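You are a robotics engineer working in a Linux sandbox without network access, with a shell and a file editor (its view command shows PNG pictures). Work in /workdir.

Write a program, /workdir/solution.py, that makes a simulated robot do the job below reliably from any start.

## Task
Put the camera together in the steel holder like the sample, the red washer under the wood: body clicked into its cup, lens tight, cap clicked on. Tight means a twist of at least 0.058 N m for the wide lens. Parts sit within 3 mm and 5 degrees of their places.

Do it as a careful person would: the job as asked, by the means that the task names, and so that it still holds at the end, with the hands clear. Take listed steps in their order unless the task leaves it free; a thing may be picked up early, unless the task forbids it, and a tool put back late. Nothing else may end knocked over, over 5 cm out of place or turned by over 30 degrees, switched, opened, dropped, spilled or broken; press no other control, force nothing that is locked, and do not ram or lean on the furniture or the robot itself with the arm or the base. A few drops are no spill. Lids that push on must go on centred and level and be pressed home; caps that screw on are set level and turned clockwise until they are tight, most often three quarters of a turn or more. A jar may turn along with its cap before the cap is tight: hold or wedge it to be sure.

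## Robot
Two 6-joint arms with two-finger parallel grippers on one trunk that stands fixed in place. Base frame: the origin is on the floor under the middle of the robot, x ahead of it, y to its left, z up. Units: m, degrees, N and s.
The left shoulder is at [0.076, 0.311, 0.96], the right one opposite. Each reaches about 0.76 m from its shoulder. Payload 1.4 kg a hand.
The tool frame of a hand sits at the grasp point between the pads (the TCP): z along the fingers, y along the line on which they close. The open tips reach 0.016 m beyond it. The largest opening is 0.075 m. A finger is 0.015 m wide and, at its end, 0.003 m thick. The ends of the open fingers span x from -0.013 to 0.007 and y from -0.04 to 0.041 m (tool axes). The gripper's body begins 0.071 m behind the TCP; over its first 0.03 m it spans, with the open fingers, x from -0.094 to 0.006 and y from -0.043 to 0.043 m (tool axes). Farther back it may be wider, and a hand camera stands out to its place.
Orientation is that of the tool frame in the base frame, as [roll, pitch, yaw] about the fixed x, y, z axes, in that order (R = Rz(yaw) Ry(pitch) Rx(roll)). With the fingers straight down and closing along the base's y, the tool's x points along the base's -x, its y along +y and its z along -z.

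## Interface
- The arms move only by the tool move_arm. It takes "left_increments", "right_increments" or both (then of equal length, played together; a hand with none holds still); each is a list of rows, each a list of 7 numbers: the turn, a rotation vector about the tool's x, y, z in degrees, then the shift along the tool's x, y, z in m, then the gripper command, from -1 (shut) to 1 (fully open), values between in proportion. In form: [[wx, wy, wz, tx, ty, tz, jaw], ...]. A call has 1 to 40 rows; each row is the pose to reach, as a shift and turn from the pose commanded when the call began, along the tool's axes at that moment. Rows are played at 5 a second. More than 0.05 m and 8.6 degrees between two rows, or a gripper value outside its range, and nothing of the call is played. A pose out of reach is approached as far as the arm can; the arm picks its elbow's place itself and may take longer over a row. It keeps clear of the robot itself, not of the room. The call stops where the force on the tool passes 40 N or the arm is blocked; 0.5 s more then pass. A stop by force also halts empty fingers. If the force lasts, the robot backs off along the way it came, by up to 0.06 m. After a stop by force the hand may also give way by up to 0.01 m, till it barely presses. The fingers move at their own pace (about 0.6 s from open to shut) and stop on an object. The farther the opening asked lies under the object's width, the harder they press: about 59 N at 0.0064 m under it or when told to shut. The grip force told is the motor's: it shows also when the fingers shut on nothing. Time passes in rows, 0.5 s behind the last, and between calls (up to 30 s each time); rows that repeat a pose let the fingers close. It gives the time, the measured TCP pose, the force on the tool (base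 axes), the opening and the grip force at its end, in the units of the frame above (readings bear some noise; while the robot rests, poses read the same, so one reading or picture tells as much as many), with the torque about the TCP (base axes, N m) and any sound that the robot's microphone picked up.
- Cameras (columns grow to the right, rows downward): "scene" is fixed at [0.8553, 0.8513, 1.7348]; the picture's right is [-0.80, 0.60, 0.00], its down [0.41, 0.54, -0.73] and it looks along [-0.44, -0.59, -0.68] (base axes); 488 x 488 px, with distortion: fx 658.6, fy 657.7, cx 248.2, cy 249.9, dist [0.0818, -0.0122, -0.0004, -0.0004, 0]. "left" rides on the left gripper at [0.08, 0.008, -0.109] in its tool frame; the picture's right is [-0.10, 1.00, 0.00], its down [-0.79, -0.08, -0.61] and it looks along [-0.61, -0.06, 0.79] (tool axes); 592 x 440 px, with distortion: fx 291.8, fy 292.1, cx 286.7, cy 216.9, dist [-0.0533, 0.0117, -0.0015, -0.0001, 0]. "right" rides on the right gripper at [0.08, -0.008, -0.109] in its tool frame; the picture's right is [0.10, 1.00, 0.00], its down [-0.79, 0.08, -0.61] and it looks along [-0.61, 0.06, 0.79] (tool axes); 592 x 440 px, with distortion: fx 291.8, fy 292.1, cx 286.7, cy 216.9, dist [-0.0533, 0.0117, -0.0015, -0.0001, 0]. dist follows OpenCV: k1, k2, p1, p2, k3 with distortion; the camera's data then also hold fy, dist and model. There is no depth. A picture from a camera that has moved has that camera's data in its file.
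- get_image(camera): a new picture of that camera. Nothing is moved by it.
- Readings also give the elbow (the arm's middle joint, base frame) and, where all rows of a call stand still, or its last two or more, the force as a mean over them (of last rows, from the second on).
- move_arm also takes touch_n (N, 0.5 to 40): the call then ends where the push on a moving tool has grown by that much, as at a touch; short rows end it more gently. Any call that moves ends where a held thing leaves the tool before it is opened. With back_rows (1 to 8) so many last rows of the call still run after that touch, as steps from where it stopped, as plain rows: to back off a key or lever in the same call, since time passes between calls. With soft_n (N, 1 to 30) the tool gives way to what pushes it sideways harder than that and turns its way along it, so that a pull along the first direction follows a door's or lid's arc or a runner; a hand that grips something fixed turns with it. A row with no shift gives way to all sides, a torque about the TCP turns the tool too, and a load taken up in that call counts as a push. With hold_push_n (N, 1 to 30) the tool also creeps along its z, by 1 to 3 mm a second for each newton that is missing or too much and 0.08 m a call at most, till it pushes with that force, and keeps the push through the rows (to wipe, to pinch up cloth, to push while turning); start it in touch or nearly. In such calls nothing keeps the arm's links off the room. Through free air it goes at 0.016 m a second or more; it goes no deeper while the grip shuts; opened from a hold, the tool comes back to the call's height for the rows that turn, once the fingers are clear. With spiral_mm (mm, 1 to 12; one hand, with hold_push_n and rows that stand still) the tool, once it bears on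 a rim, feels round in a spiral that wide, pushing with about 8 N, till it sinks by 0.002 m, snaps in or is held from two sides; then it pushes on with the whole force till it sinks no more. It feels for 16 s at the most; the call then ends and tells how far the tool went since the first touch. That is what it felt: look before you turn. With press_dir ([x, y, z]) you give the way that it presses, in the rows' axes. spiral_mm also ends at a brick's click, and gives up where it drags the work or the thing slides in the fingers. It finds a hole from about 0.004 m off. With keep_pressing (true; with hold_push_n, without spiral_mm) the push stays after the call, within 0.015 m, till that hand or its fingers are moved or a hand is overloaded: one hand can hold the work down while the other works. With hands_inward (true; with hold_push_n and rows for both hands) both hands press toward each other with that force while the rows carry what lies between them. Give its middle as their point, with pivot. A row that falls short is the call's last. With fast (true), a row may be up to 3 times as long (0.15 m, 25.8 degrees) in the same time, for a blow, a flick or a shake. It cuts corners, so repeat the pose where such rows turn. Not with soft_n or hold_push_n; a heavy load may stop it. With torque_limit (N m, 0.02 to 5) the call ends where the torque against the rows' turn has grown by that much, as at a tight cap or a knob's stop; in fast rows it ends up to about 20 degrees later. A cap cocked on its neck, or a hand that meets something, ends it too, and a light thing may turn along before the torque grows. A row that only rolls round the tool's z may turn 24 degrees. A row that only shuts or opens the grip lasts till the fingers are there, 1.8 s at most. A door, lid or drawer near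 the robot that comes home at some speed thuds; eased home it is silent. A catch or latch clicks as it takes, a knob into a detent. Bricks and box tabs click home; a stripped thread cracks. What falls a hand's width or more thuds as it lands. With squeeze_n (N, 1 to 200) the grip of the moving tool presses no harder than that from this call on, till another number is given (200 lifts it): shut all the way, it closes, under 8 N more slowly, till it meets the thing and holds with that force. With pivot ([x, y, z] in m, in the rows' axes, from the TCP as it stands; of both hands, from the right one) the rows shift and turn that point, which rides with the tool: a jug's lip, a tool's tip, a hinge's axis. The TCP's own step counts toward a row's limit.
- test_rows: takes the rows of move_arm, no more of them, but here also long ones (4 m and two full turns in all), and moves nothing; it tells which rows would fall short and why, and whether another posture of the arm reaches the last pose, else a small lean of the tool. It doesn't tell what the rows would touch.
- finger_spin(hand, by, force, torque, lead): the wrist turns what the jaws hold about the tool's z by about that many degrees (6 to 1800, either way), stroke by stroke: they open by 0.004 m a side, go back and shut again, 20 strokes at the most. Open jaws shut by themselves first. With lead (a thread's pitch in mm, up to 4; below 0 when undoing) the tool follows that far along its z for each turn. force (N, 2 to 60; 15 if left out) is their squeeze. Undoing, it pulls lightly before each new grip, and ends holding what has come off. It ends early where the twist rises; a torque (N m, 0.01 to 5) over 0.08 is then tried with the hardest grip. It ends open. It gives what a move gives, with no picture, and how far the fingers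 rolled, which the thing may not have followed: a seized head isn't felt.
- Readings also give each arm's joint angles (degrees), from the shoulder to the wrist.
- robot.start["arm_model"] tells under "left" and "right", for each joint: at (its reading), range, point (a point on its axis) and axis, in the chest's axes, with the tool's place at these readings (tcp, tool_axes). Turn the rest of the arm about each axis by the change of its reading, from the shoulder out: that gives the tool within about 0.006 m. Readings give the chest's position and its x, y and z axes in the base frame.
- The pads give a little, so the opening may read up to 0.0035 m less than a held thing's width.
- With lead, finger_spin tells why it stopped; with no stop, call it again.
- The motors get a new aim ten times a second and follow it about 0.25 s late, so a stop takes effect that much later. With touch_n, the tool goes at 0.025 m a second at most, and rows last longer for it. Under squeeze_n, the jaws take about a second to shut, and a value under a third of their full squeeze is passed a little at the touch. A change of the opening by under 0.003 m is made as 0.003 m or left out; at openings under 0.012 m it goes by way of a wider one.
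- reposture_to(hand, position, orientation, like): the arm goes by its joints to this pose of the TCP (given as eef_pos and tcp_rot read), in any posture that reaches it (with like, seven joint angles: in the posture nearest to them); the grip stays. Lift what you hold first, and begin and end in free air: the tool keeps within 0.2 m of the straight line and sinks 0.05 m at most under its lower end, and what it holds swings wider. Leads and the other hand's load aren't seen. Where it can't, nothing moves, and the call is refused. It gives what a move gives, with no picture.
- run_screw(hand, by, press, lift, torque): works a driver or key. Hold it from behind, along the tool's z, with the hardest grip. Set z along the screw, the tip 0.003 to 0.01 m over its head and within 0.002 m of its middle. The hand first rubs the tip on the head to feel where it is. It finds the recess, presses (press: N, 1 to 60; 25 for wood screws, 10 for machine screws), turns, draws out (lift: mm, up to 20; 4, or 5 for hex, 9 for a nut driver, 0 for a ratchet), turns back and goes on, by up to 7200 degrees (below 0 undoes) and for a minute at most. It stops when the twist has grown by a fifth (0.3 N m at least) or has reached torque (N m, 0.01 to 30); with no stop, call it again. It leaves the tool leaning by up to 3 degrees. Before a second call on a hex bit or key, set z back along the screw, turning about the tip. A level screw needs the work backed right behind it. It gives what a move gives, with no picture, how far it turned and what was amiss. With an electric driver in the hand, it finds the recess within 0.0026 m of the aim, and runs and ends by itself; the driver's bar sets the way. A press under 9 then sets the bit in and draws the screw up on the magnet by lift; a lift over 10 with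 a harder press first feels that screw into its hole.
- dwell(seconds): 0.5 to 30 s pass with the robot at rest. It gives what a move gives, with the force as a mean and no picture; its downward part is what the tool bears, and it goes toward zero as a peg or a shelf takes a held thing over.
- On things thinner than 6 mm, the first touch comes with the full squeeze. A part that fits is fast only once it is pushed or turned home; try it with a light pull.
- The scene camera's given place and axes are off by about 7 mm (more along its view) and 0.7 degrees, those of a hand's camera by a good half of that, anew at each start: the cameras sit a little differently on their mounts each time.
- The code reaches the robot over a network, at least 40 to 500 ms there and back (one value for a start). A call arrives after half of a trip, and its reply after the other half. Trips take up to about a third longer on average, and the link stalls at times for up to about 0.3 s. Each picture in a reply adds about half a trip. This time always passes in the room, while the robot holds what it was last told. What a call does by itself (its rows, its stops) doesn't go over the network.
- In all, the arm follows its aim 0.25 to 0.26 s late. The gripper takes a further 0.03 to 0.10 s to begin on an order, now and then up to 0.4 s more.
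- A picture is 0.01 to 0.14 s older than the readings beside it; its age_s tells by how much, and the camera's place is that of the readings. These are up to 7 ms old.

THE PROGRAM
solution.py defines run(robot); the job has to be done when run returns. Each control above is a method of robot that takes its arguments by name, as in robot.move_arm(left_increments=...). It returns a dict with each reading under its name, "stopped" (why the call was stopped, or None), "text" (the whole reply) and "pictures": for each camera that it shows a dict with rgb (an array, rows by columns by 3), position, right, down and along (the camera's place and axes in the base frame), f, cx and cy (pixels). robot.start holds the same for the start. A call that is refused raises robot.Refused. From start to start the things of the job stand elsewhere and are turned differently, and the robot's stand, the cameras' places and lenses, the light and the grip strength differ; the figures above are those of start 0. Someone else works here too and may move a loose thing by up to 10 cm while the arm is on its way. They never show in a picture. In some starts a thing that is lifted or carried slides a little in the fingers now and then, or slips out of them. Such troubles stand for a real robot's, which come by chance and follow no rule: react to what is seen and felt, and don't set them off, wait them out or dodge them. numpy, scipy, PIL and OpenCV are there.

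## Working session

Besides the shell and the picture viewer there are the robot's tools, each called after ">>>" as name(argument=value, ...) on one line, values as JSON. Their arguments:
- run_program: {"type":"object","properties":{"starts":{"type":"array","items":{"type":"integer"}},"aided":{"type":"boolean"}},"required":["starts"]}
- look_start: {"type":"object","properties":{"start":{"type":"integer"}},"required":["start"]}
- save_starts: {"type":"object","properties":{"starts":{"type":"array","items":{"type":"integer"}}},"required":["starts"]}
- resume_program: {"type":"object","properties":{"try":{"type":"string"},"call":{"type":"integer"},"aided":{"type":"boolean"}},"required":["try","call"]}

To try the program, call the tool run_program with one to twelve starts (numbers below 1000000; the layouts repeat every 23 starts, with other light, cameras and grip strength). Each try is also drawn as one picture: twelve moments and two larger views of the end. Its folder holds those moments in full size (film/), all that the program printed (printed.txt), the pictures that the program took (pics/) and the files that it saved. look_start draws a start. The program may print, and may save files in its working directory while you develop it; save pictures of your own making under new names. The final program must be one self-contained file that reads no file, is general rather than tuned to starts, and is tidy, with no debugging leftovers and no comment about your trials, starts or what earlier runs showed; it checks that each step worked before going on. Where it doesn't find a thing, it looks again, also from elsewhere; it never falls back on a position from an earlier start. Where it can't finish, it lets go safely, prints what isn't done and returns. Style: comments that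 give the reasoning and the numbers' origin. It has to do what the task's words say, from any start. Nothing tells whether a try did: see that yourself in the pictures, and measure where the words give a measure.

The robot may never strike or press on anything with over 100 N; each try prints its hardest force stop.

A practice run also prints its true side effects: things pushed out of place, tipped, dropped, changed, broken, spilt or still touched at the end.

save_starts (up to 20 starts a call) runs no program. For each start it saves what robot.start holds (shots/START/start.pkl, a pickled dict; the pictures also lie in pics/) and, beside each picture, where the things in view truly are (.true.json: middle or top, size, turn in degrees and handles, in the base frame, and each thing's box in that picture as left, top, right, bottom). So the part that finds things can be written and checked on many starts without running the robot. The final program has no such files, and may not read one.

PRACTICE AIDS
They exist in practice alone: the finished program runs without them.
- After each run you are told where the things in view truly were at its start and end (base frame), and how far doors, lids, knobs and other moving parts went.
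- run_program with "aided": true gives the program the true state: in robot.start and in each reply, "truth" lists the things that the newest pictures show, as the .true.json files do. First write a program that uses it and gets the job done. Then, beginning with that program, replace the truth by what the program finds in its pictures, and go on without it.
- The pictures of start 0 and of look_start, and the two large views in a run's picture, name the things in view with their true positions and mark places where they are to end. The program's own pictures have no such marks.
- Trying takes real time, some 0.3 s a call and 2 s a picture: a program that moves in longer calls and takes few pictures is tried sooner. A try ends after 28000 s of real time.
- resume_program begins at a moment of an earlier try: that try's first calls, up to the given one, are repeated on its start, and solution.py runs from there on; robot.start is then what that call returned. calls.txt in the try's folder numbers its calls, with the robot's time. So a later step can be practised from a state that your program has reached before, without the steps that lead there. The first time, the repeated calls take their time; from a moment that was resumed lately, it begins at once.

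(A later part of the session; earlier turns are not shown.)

View /workdir/view/m.png

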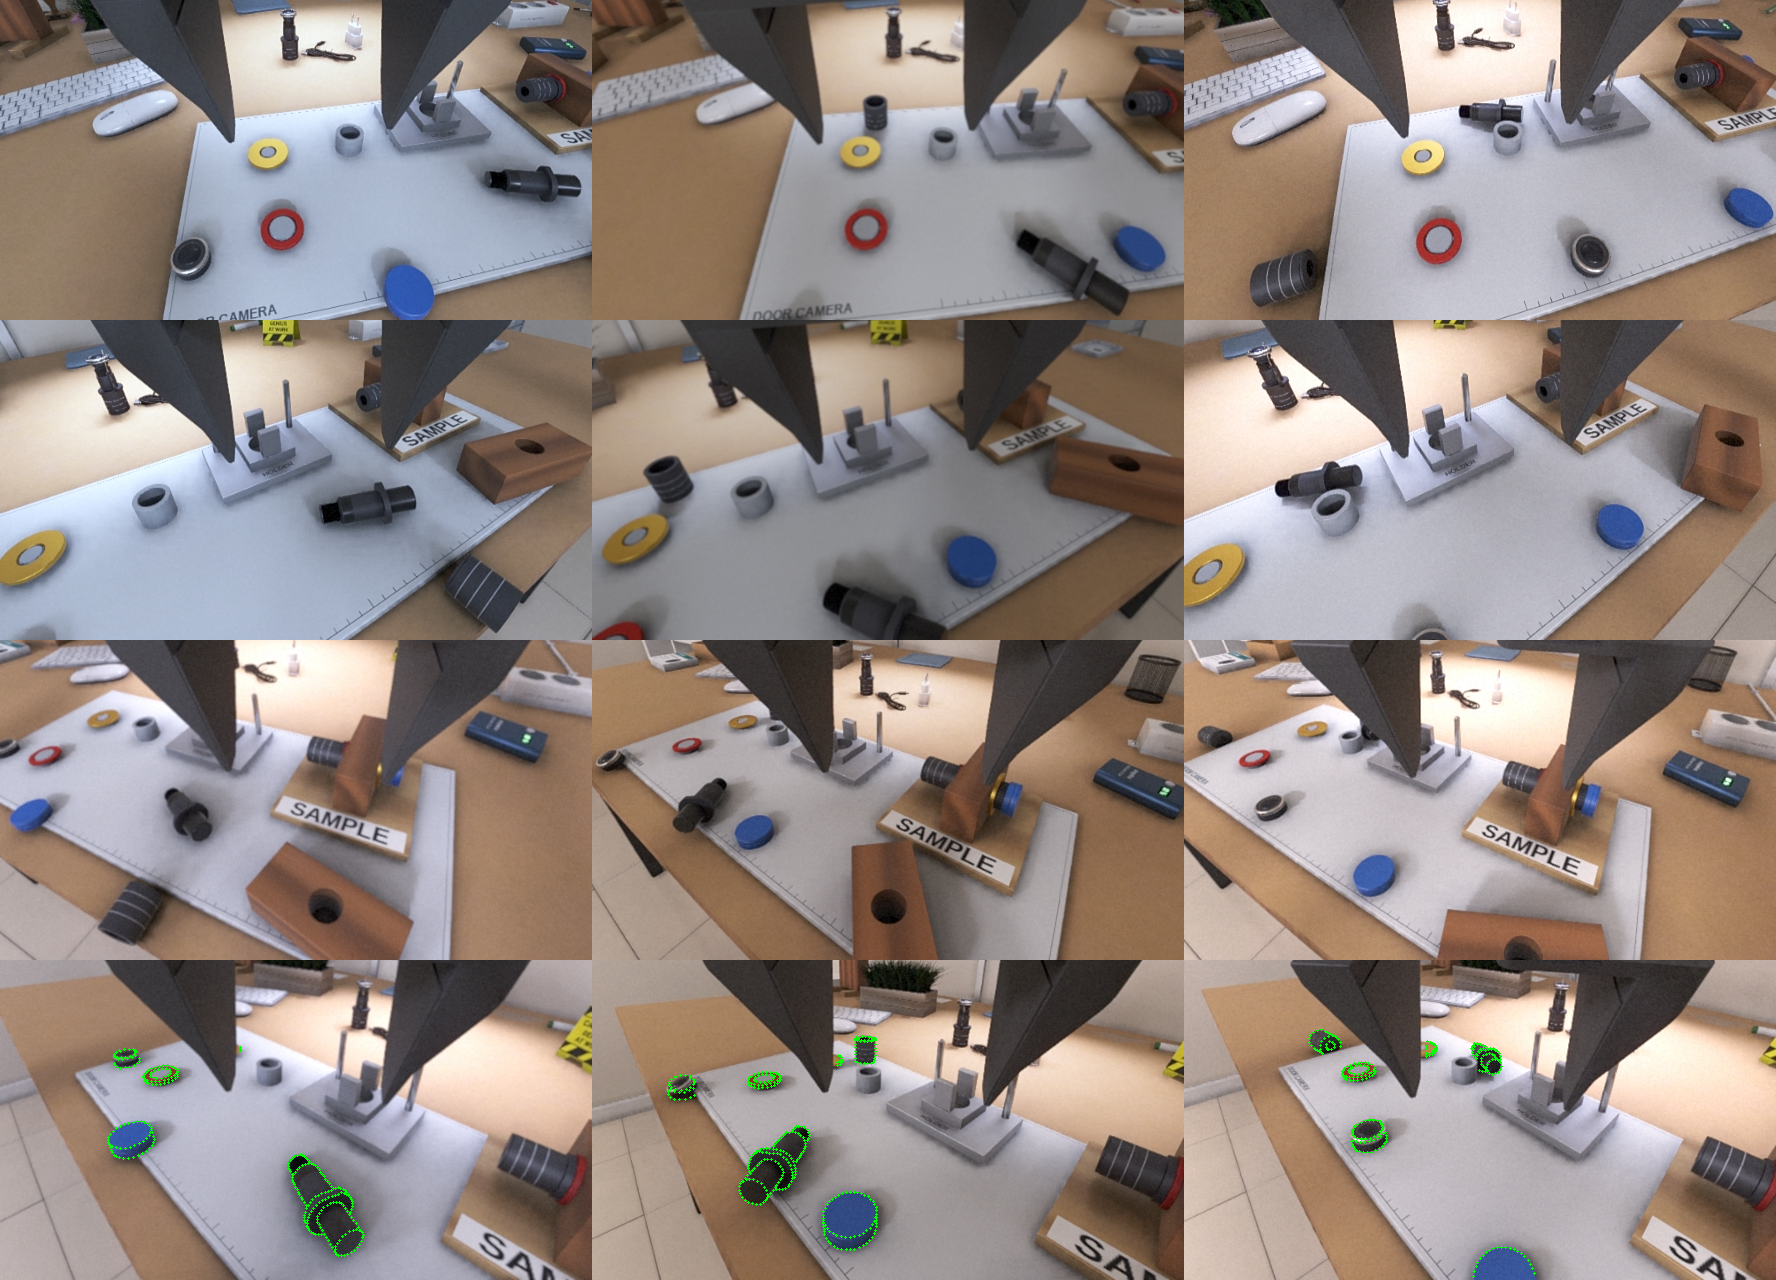

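```bash
cd /workdir; ls -la src tools; wc -l src/*.py
```

```text
src:
total 92
drwxr-xr-x  2 agent agent  4096 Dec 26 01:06 .
drwxr-xr-x 10 agent agent  4096 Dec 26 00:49 ..
-rw-r--r--  1 agent agent 19092 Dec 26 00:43 a_geom.py
-rw-r--r--  1 agent agent  2752 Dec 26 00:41 b_kit.py
-rw-r--r--  1 agent agent 10488 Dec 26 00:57 c_arm.py
-rw-r--r--  1 agent agent 10444 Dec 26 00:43 d_world.py
-rw-r--r--  1 agent agent  1757 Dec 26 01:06 e_find.py
-rw-r--r--  1 agent agent 13927 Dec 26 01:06 f_plan.py
-rw-r--r--  1 agent agent  5264 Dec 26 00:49 g_hand.py
-rw-r--r--  1 agent agent  5499 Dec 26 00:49 h_job.py

tools:
total 144
drwxr-xr-x  2 agent agent  4096 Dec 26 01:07 .
drwxr-xr-x 10 agent agent  4096 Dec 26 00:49 ..
-rw-r--r--  1 agent agent 18072 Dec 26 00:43 a_geom_old.py
-rw-r--r--  1 agent agent   626 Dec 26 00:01 an1.py
-rw-r--r--  1 agent agent   870 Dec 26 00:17 an2.py
-rw-r--r--  1 agent agent  1595 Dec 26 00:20 an3.py
-rw-r--r--  1 agent agent  1800 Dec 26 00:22 an4.py
-rw-r--r--  1 agent agent  2238 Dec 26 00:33 an5.py
-rw-r--r--  1 agent agent  2541 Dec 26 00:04 ba0.py
-rwxr-xr-x  1 agent agent   296 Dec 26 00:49 build.sh
-rw-r--r--  1 agent agent   285 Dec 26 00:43 core.py
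-rw-r--r--  1 agent agent   770 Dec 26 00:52 ctl.py
-rw-r--r--  1 agent agent  1048 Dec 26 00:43 dev.py
-rw-r--r--  1 agent agent  2242 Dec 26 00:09 fing.py
-rw-r--r--  1 agent agent   651 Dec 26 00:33 fing2.py
-rw-r--r--  1 agent agent   803 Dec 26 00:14 fit1.py
-rw-r--r--  1 agent agent  3671 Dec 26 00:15 fit2.py
-rw-r--r--  1 agent agent  4399 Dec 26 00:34 geo.py
-rw-r--r--  1 agent agent  2091 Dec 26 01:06 harness.py
-rw-r--r--  1 agent agent  1692 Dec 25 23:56 kin.py
-rw-r--r--  1 agent agent   859 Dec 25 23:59 mont.py
-rw-r--r--  1 agent agent  1253 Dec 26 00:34 par.json
-rw-r--r--  1 agent agent   716 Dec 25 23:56 reach.py
-rw-r--r--  1 agent agent   802 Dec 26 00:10 reach2.py
-rw-r--r--  1 agent agent   645 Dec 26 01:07 surv.py
-rw-r--r--  1 agent agent   320 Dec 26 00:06 t1.py
-rw-r--r--  1 agent agent   770 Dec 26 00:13 t2.py
-rw-r--r--  1 agent agent  1702 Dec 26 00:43 t3.py
-rw-r--r--  1 agent agent  1584 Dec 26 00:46 t4.py
-rw-r--r--  1 agent agent  5001 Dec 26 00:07 xlib.py
  389 src/a_geom.py
   52 src/b_kit.py
  188 src/c_arm.py
  197 src/d_world.py
   28 src/e_find.py
  231 src/f_plan.py
  105 src/g_hand.py
  124 src/h_job.py
 1314 total
```

```bash
cd /workdir; cat src/a_geom.py src/b_kit.py
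```

```text
import copy
import itertools
from types import SimpleNamespace

import cv2
import numpy as np
from scipy.spatial.transform import Rotation

MM = 0.001
DEG = np.pi / 180
UP = np.array([0.0, 0.0, 1.0])


# ---------------------------------------------------------------- poses
# A pose is a 4 x 4 matrix. A twist is a shift and a rotation vector (base axes) about a pose's own origin.

def turn(vector):
    """Rotation matrix of a rotation vector in radians."""
    return cv2.Rodrigues(np.asarray(vector, float))[0]


def turn_of(matrix):
    return Rotation.from_matrix(matrix).as_rotvec()


def about_z(degrees):
    return turn([0, 0, degrees * DEG])


def about_y(degrees):
    return turn([0, degrees * DEG, 0])


def pose(place=(0, 0, 0), axes=np.eye(3)):
    """One pose, or an array of them."""
    out = np.zeros(np.broadcast_shapes(np.shape(place)[:-1], np.shape(axes)[:-2]) + (4, 4))
    out[..., :3, :3], out[..., :3, 3], out[..., 3, 3] = axes, place, 1
    return out


def inverse(a):
    return pose(-a[:3, :3].T @ a[:3, 3], a[:3, :3].T)


def carry(a, points):
    return np.asarray(points, float) @ a[:3, :3].T + a[:3, 3]


def shifted(a, by):
    return pose(a[..., :3, 3] + by, a[..., :3, :3])


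def twisted(a, twist):
    return pose(a[:3, 3] + twist[:3], turn(twist[3:]) @ a[:3, :3])


def twist_between(a, b):
    return np.r_[b[:3, 3] - a[:3, 3], turn_of(b[:3, :3] @ a[:3, :3].T)]


def unit(v):
    v = np.asarray(v, float)
    return v / np.maximum(np.linalg.norm(v, axis=-1, keepdims=True), 1e-12)


def cross_matrix(v):
    return np.array([[0, -v[2], v[1]], [v[2], 0, -v[0]], [-v[1], v[0], 0]])


def heading(v):
    return np.arctan2(v[1], v[0]) / DEG


def wrapped(degrees, period=360):
    return (degrees + period / 2) % period - period / 2


def angle_between(a, b):
    return np.arccos(np.clip(unit(a) @ unit(b), -1, 1)) / DEG


# ---------------------------------------------------------------- shapes

class Solid:
    """A box or a cylinder along z, perhaps with flats and a bore. Sizes are given in mm."""

    def __init__(self, paint, z0, z1, r=0, hx=0, hy=0, bore=0, at=(0, 0), frame=np.eye(4), traced=True):
        self.paint, self.traced = paint, traced
        self.r, self.bore = r * MM, bore * MM
        self.low = np.array([-(hx or r), -(hy or r), z0]) * MM
        self.high = np.array([hx or r, hy or r, z1]) * MM
        self.frame = frame @ pose([at[0] * MM, at[1] * MM, 0])

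    def hit(self, eye, rays):
        """How far each ray (own frame) goes before it enters the solid; inf where it misses."""
        with np.errstate(divide="ignore", invalid="ignore"):
            a, b = (self.low - eye) / rays, (self.high - eye) / rays
            near, far = np.minimum(a, b).max(1), np.maximum(a, b).min(1)
            square = rays[:, 0] ** 2 + rays[:, 1] ** 2
            middle = -(rays[:, :2] @ eye[:2]) / square
            miss = eye[:2] @ eye[:2] - middle ** 2 * square
            if self.r:
                half = np.sqrt((self.r ** 2 - miss) / square)
                near, far = np.maximum(near, middle - half), np.minimum(far, middle + half)
            if self.bore:
                half = np.sqrt((self.bore ** 2 - miss) / square)
                near = np.where(np.abs(near - middle) < half, middle + half, near)
            return np.where((near < far) & (near > 0), near, np.inf)

    def distance(self, points):
        """Distance of points (own frame) from the solid, with its bore taken as filled."""
        out = np.maximum(self.low - points, points - self.high)
        if self.r:
            out[:, 0] = np.maximum(np.hypot(points[:, 0], points[:, 1]) - self.r, out[:, 1])
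            out[:, 1] = -1
        return np.linalg.norm(np.maximum(out, 0), axis=1) + np.minimum(out.max(1), 0)

    def edges(self, eye, spacing):
        """Points and tangents on the edges and on the outline as seen from eye (own frame)."""
        points, tangents = [], []

        def line(a, b):
            a, b = np.array(a), np.array(b)
            count = int(np.clip(np.linalg.norm(b - a) / spacing, 1, 110))
            points.append(a + np.outer((np.arange(count) + 0.5) / count, b - a))
            tangents.append(np.tile(unit(b - a), (count, 1)))

        def circle(radius, z):
            count = int(np.clip(2 * np.pi * radius / spacing, 8, 90))
            angle = np.arange(count) * 2 * np.pi / count
            cos, sin = np.cos(angle), np.sin(angle)
            flat = np.abs(radius * sin) > self.high[1]
            points.append(np.c_[radius * cos, np.clip(radius * sin, self.low[1], self.high[1]), np.full(count, z)])
            tangents.append(unit(np.c_[-sin, np.where(flat, 0, cos), np.zeros(count)]))

        (x0, y0, z0), (x1, y1, z1) = self.low, self.high
        if self.r:
            circle(self.r, z0)
            circle(self.r, z1)
            away = np.hypot(eye[0], eye[1])
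            if away > self.r:
                for side in (-1, 1):
                    angle = np.arctan2(eye[1], eye[0]) + side * np.arccos(self.r / away)
                    x, y = self.r * np.cos(angle), self.r * np.sin(angle)
                    if abs(y) <= y1:
                        line((x, y, z0), (x, y, z1))
        else:
            ring = [(x0, y0), (x1, y0), (x1, y1), (x0, y1)]
            for a, b in zip(ring, ring[1:] + ring[:1]):
                line((*a, z0), (*b, z0))
                line((*a, z1), (*b, z1))
                line((*a, z0), (*a, z1))
        if self.bore:
            circle(self.bore, z0)
            circle(self.bore, z1)
        return np.vstack(points), np.vstack(tangents)


# Typical colours (red, green, blue) of the materials. Only the sense of their differences is used.
PAINTS = {"dark": (50, 50, 53), "black": (10, 10, 10), "steel": (140, 140, 145), "white": (170, 170, 175),
          "table": (170, 125, 90), "wood": (115, 68, 45), "pale": (150, 115, 70), "blue": (45, 75, 155),
          "red": (150, 28, 28), "brass": (185, 135, 40)}
PAINT_INDEX = {name: i for i, name in enumerate(PAINTS)}
# Rows: brightness, red against blue, green against both.
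OPPONENT = np.array([[1 / 3, 1 / 3, 1 / 3], [1, 0, -1], [-0.5, 1, -0.5]])


def edge_filters():
    """For each pair of paints the mix of channels that rises from the first to the second, and whether its
    sign can be trusted: between like materials only the light decides which side is brighter."""
    colours = np.array(list(PAINTS.values()), float) @ OPPONENT.T
    count = len(colours)
    mix, signed = np.zeros((count, count, 3)), np.zeros((count, count), bool)
    for i in range(count):
        for j in range(count):
            step = colours[j] - colours[i]
            dim = min(colours[i, 0], colours[j, 0]) < 80
            step[0] *= (1.0 if abs(step[0]) > 35 else 0.0) if dim else 0.0
            signed[i, j] = np.linalg.norm(step) > 30
            mix[i, j] = unit(step * [1.5, 1, 1]) if signed[i, j] else (1, 0, 0)
    return mix, signed


EDGE_MIX, EDGE_SIGNED = edge_filters()


class Picture:
    """A picture with its lens. The camera's frame is x right, y down, z along the view."""

    def __init__(self, data):
        self.rgb = np.asarray(data["rgb"])
        self.height, self.width = self.rgb.shape[:2]
        self.focal = np.array([data["f"], data.get("fy", data["f"])], float)
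        self.centre = np.array([data["cx"], data["cy"]], float)
        self.dist = np.array(data.get("dist", np.zeros(5)), float)
        axes = np.array([data["right"], data["down"], data["along"]], float).T
        self.read = pose(data["position"], Rotation.from_matrix(axes).as_matrix())
        self.channels = cv2.GaussianBlur((self.rgb @ OPPONENT.T).astype(np.float32), (0, 0), 0.7)
        self.hidden = np.zeros((self.height, self.width), np.uint8)

    def project(self, local):
        """Pixels of points in the camera's frame."""
        k1, k2, p1, p2, k3 = self.dist
        x, y = np.clip(local[:, :2] / np.maximum(local[:, 2:], 1e-3), -3, 3).T
        r2 = x * x + y * y
        gain = 1 + r2 * (k1 + r2 * (k2 + r2 * k3))
        return np.c_[x * gain + 2 * p1 * x * y + p2 * (r2 + 2 * x * x),
                     y * gain + 2 * p2 * x * y + p1 * (r2 + 2 * y * y)] * self.focal + self.centre

    def rays(self, pixels):
        lens = np.array([[self.focal[0], 0, self.centre[0]], [0, self.focal[1], self.centre[1]], [0, 0, 1]])
        flat = cv2.undistortPoints(np.asarray(pixels, float).reshape(-1, 1, 2), lens, self.dist)[:, 0]
        return unit(np.c_[flat, np.ones(len(flat))])

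    def shows(self, local, margin=3):
        """Which points (camera frame) fall into the picture and beside the gripper."""
        pixels = self.project(local)
        inside = ((local[:, 2] > 0.02) & (np.abs(local[:, :2]).max(1) < 1.5 * local[:, 2]) & (pixels >= margin).all(1)
                  & (pixels < [self.width - 1 - margin, self.height - 1 - margin]).all(1))
        u, v = np.round(pixels[inside]).astype(int).T
        inside[inside] = self.hidden[v, u] == 0
        return inside

    def sample(self, pixels, image=None):
        pixels = np.asarray(pixels, np.float32)
        return cv2.remap(self.channels if image is None else image, pixels[..., 0], pixels[..., 1],
                         cv2.INTER_LINEAR, borderMode=cv2.BORDER_REPLICATE)


def cast(scene, eye, rays):
    """Distance and index of the first solid on each ray. scene lists (name, solid, the solid's pose)."""
    depth, index = np.full(len(rays), np.inf), np.full(len(rays), -1)
    for i, (_, solid, frame) in enumerate(scene):
        towards = carry(frame, (solid.low + solid.high) / 2) - eye
        reach = np.linalg.norm(solid.high - solid.low) / 2
        near = np.flatnonzero(towards @ towards - (rays @ towards) ** 2 < reach ** 2)
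        if len(near):
            far = solid.hit((eye - frame[:3, 3]) @ frame[:3, :3], rays[near] @ frame[:3, :3])
            first = far < depth[near]
            depth[near[first]], index[near[first]] = far[first], i
    return depth, index


class Outline:
    """The visible edge points of some things in one picture, with the colour step expected at each."""

    def __init__(self, picture, camera, scene, names, spacing=3.5):
        eye, back = camera[:3, 3], inverse(camera)
        points, tangents, source = [np.zeros((0, 3))], [np.zeros((0, 3))], [np.zeros(0, int)]
        for i, (name, solid, frame) in enumerate(scene):
            if name in names and solid.traced:
                away = np.linalg.norm(frame[:3, 3] - eye)
                p, t = solid.edges(carry(inverse(frame), eye), spacing * away / picture.focal[0])
                points.append(carry(frame, p))
                tangents.append(t @ frame[:3, :3].T)
                source.append(np.full(len(p), i))
        points, tangents, source = np.vstack(points), np.vstack(tangents), np.concatenate(source)
        keep = picture.shows(carry(back, points))
        points, tangents, source = points[keep], tangents[keep], source[keep]
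        away = np.linalg.norm(points - eye, axis=1)
        rays = unit(points - eye)
        across = np.cross(rays, tangents)
        # Rays 1.5 px to either side tell the two materials, and whether something in front comes too near.
        aside = unit(across) * 1.5 / picture.focal[0]
        depth, index = cast(scene, eye, unit(np.vstack([rays, rays - aside, rays + aside])))
        depth, index = depth.reshape(3, -1), index.reshape(3, -1)
        keep = ((depth[0] > away - 0.7 * MM) & (np.linalg.norm(across, axis=1) > 0.25)
                & ((depth[1:] > away - 8 * MM) | (index[1:] == source)).all(0) & (index[1:] == source).any(0))
        paints = np.array([PAINT_INDEX[solid.paint] for _, solid, _ in scene] + [PAINT_INDEX["table"]])
        first, second = paints[index[1:, keep]]
        self.points, self.source = points[keep], source[keep]
        self.owner = np.array([scene[i][0] for i in self.source], str)
        self.mix, self.signed = EDGE_MIX[first, second], EDGE_SIGNED[first, second]
        self.pixels = picture.project(carry(back, self.points))
        along = unit(picture.project(carry(back, self.points + 1e-4 * tangents[keep])) - self.pixels)
        normals = np.c_[-along[:, 1], along[:, 0]]
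        beside = picture.project(carry(back, self.points + 0.1 * aside[keep])) - self.pixels
        self.normals = normals * np.sign((normals * beside).sum(1))[:, None]

    def thinned(self, count):
        out = copy.copy(self)
        out.kept = np.unique(np.linspace(0, len(self.pixels) - 1, count).astype(int))
        out.pixels, out.normals, out.mix, out.signed = (a[out.kept] for a in (self.pixels, self.normals, self.mix, self.signed))
        return out

    def steps(self, picture, pixels, half=1.0):
        """Strength (grey levels a pixel) of the expected step at pixels[point, trial]."""
        offset = half * self.normals[:, None]
        rise = ((picture.sample(pixels + offset) - picture.sample(pixels - offset)) * self.mix[:, None]).sum(2)
        return np.where(self.signed[:, None], rise, np.abs(rise)) / (2 * half)

    def search(self, picture, reach):
        """Each point's three strongest steps within reach px along its normal: offsets and weights."""
        offsets = np.arange(-reach - 1, reach + 1.01, 0.5)
        strength = self.steps(picture, self.pixels[:, None] + offsets[:, None] * self.normals[:, None])
        before, here, after = strength[:, :-2], strength[:, 1:-1], strength[:, 2:]
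        peak = np.where((here > before) & (here >= after), here, 0)
        best = np.argsort(-peak, axis=1)[:, :3]
        before, here, after, peak = (np.take_along_axis(a, best, 1) for a in (before, here, after, peak))
        fine = np.clip((after - before) / (2 * np.maximum(2 * here - before - after, 1e-6)), -0.5, 0.5)
        # Grain makes steps of about one grey level a pixel; from six on a step is surely an edge.
        weight = np.clip((peak - 1.2) / 5, 0, 1) * (peak / np.maximum(peak.max(1, keepdims=True), 1e-6)).clip(0) ** 0.5
        return offsets[best + 1] + 0.5 * fine, weight


# ---------------------------------------------------------------- the hand as its camera sees it
# A finger's outline in tool axes (mm; y counts outward from the pad), triangulated from pictures at several
# openings: the pad's slanting far edge up to the tip, and the back of the straight near edge.
FINGER_FAR = np.array([(-42.2, 2.0, -26.4), (-31.9, 1.1, -14.9), (-24.1, 0.45, -6.6), (-16.6, 0.1, 2.2),
                       (-10.65, 0.05, 9.15), (-6.9, 0.05, 13.0), (-5.1, 0, 14.9), (-1.0, 0, 15.6), (3.5, 0, 15.6)])
FINGER_NEAR = np.array([(6.25, 3.2, 10.95), (6.2, 4.95, 2.45), (6.25, 6.8, -7.85), (6.5, 8.0, -13.45),
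                        (6.5, 10.1, -18.65), (6.4, 14.5, -29.65), (6.45, 19.4, -41.15), (6.3, 22.2, -47.75)])
FINGER_ROOT = np.array([(6.5, 26, -53), (6.5, 26, -64), (6.5, 0, -64), (-61, 3, -48), (-61, 26, -53), (6.2, 0, 15.7)])


def both_fingers(points, width):
    return [points * MM * [1, side, 1] + [0, side * width / 2, 0] for side in (-1, 1)]


def hide_gripper(picture, mount, width, rim):
    """Marks the part of a hand's picture that the gripper covers. mount is the camera in the tool's frame."""
    half = max(0.046, width / 2 + 0.027)
    body = np.array([(x, y, z) for x in (-0.094, 0.009) for y in np.linspace(-half, half, 5) for z in (-0.053, -0.12)])
    picture.hidden[:] = 0
    for points in both_fingers(np.vstack([FINGER_FAR, FINGER_NEAR, FINGER_ROOT]), width) + [body]:
        hull = cv2.convexHull(np.round(picture.project(carry(inverse(mount), points))).astype(np.int32))
        cv2.fillConvexPoly(picture.hidden, hull, 1)
    picture.hidden = cv2.dilate(picture.hidden, np.ones((2 * rim + 1, 2 * rim + 1), np.uint8))


class FingerOutline(Outline):
    """The outlines of a hand's two fingers, which are darker than nearly all that lies behind them."""

    def __init__(self, picture, camera, side, tool, width):
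        points, ahead, inner = [], [], []
        for line in (FINGER_FAR, FINGER_NEAR):
            run = np.r_[0, np.cumsum(np.linalg.norm(np.diff(line, axis=0), axis=1))]
            steps = np.arange(0, run[-1] - 0.2, 1.0)
            here, later = (np.stack([np.interp(steps + d, run, c) for c in line.T], 1) for d in (0, 0.1))
            points += both_fingers(here, width)
            ahead += both_fingers(later, width)
            inner += both_fingers(np.tile([0, 5, -20.0], (len(here), 1)), width)
        self.points = carry(tool, np.vstack(points))
        self.owner = np.full(len(self.points), side)
        self.pixels, later, inner = (picture.project(carry(inverse(camera) @ tool, np.vstack(p)))
                                     for p in (points, ahead, inner))
        along = unit(later - self.pixels)
        normals = np.c_[-along[:, 1], along[:, 0]]
        self.normals = normals * np.sign((normals * (self.pixels - inner)).sum(1))[:, None]
        self.mix, self.signed = np.tile(unit([3, 1, 0]), (len(along), 1)), np.ones(len(along), bool)


def pixel_rates(picture, camera, points):
    """How fast each point's pixel moves as the point moves: [point, pixel axis, base axis] in px/m."""
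    local = carry(inverse(camera), points)
    here = picture.project(local)
    return np.stack([picture.project(local + step * 1e-5) - here for step in camera[:3, :3]], 2) / 1e-5


def likely_twists(picture, outline, rates, spread, count):
    """Draws twists from their prior (covariance spread) and keeps the few distinct ones that lay most of the
    outline on steps of the expected colour. rates turns a twist into pixel shifts. Also gives the px searched by."""
    size = np.sqrt(np.einsum("nim,mk,nik->n", rates, spread, rates).mean())
    if size < 2:
        return np.zeros((1, len(spread))), 2.0
    stride = np.clip(size / 4, 2, 6)
    some = outline.thinned(250)
    rates = rates[some.kept]
    root, random = np.linalg.cholesky(spread), np.random.default_rng(0)
    draws = 1.2 * random.standard_normal((1500, len(spread)))
    for scatter in (1.0 * stride / size, 0.6 * stride / size, 0):
        shifts = np.einsum("nim,km->nki", rates, draws @ root.T, optimize=True)
        strength = some.steps(picture, some.pixels[:, None] + shifts, stride) * stride
        score = np.clip((strength - 2) / 10, 0, 1).mean(0) - 0.002 * (draws ** 2).sum(1)
        best = []
        while len(best) < (8 if scatter else count) and score.max() > -np.inf:
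            best.append(np.argmax(score))
            score[np.sqrt(((shifts - shifts[:, best[-1:]]) ** 2).sum(2).mean(0)) < 1.5 * stride] = -np.inf
        draws = draws[best]
        if scatter:
            draws = np.vstack([draws, np.repeat(draws, 80, 0) + scatter * random.standard_normal((80 * len(draws), len(spread)))])
    return draws @ root.T, stride


def matched(offsets, weights, moved, sigma):
    """Soft choice among each point's steps, given how far the fit has moved the point: target and trust."""
    near = weights * np.exp(-0.5 * ((offsets - moved[:, None]) / sigma) ** 2)
    total = near.sum(1)
    return (near * offsets).sum(1) / np.maximum(total, 1e-9), total / (total + 0.15) * np.minimum(weights.max(1), 1)


# ---------------------------------------------------------------- the kit
# Sizes (mm) were measured by fitting these shapes to close pictures. A part's origin is the middle of its
# lower face as it sits in the finished camera; the board's and the holder's lie in the board's top face.

TABLE_HEIGHT = 0.750
BOARD_HEIGHT = 0.758

SHAPES = {
    "cup": [Solid("dark", 0.1, 35.4, r=15.4), Solid("black", 35.3, 35.5, r=10.9), Solid("black", 0, 0.2, r=6.5)],
    "body": [Solid("dark", 0, 23, r=9.9), Solid("dark", 23, 27.9, r=17.25, hy=15.4),
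             Solid("dark", 27.9, 62.4, r=11), Solid("black", 62.4, 78, r=8.2)],
    "washer": [Solid("red", 0, 4, r=19, bore=11.7)],
    "wood": [Solid("wood", 0, 35, hx=25, hy=55, bore=12.2)],
    "plate": [Solid("brass", 0, 4, r=23, bore=9)],
    "lens": [Solid("dark", 0, 12.2, r=14.8), Solid("steel", 12.2, 14, r=14.6, traced=False),
             Solid("dark", 14, 14.2, r=13)],
    "cap": [Solid("blue", 0, 11.6, r=17.3)],
}
# The parts in the order of assembly, each with the height of its origin in the holder (from the sample).
SEATS = {"cup": 12, "body": 25, "washer": 53, "wood": 57, "plate": 92, "lens": 96, "cap": 106}
# The two rings are kept on short posts on the board, 7 mm up.
POSTS = {"washer": (-55, 205), "plate": (40, 210)}
POST_HEIGHT = 7


def seat(name):
    """A part's pose in the holder. The flats of the body's flange face the two uprights."""
    return pose([0, 0, SEATS[name] * MM], about_z(90 if name == "body" else 0))


def sample_shape():
    """The finished camera, lying on its own base with its wood (middle 74.5 mm up the stack) on edge."""
    lying = pose(np.array([12.2, -6.5, 34.7]) * MM, turn([90 * DEG, 0, 0]) @ about_z(90)) @ pose([0, 0, -74.5 * MM])
    solids = [Solid("pale", 0, 9.4, hx=70, hy=70)]
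    for name in SEATS:
        for solid in map(copy.copy, SHAPES[name]):
            solid.frame, solid.traced = lying @ seat(name) @ solid.frame, name == "wood"
            solids.append(solid)
    return solids


SHAPES["sample"] = sample_shape()
SHAPES["holder"] = ([Solid("steel", 0, 12, hx=42, hy=60), Solid("steel", 12, 24.3, hx=25, hy=25, bore=16)]
                    + [Solid("steel", 24.3, 52.7, hx=3.9, hy=9.9, at=(x, 0)) for x in (-20.15, 20.15)]
                    + [Solid("steel", 12, 72, r=3.55, at=(30, y)) for y in (-45, 45)])
SHAPES["board"] = [Solid("white", -8, 0, hx=125, hy=300), Solid("steel", 0, 24, r=16, bore=11.2, at=(40, 115)),
                   Solid("steel", 0, 10.9, r=11, at=POSTS["washer"], traced=False),
                   Solid("steel", 0, 10.9, r=8.3, at=POSTS["plate"], traced=False)]
# Where the holder and the sample belong on the board; the pictures correct it.
FIXTURES = {"holder": (60, 0), "sample": (48, -190)}
```

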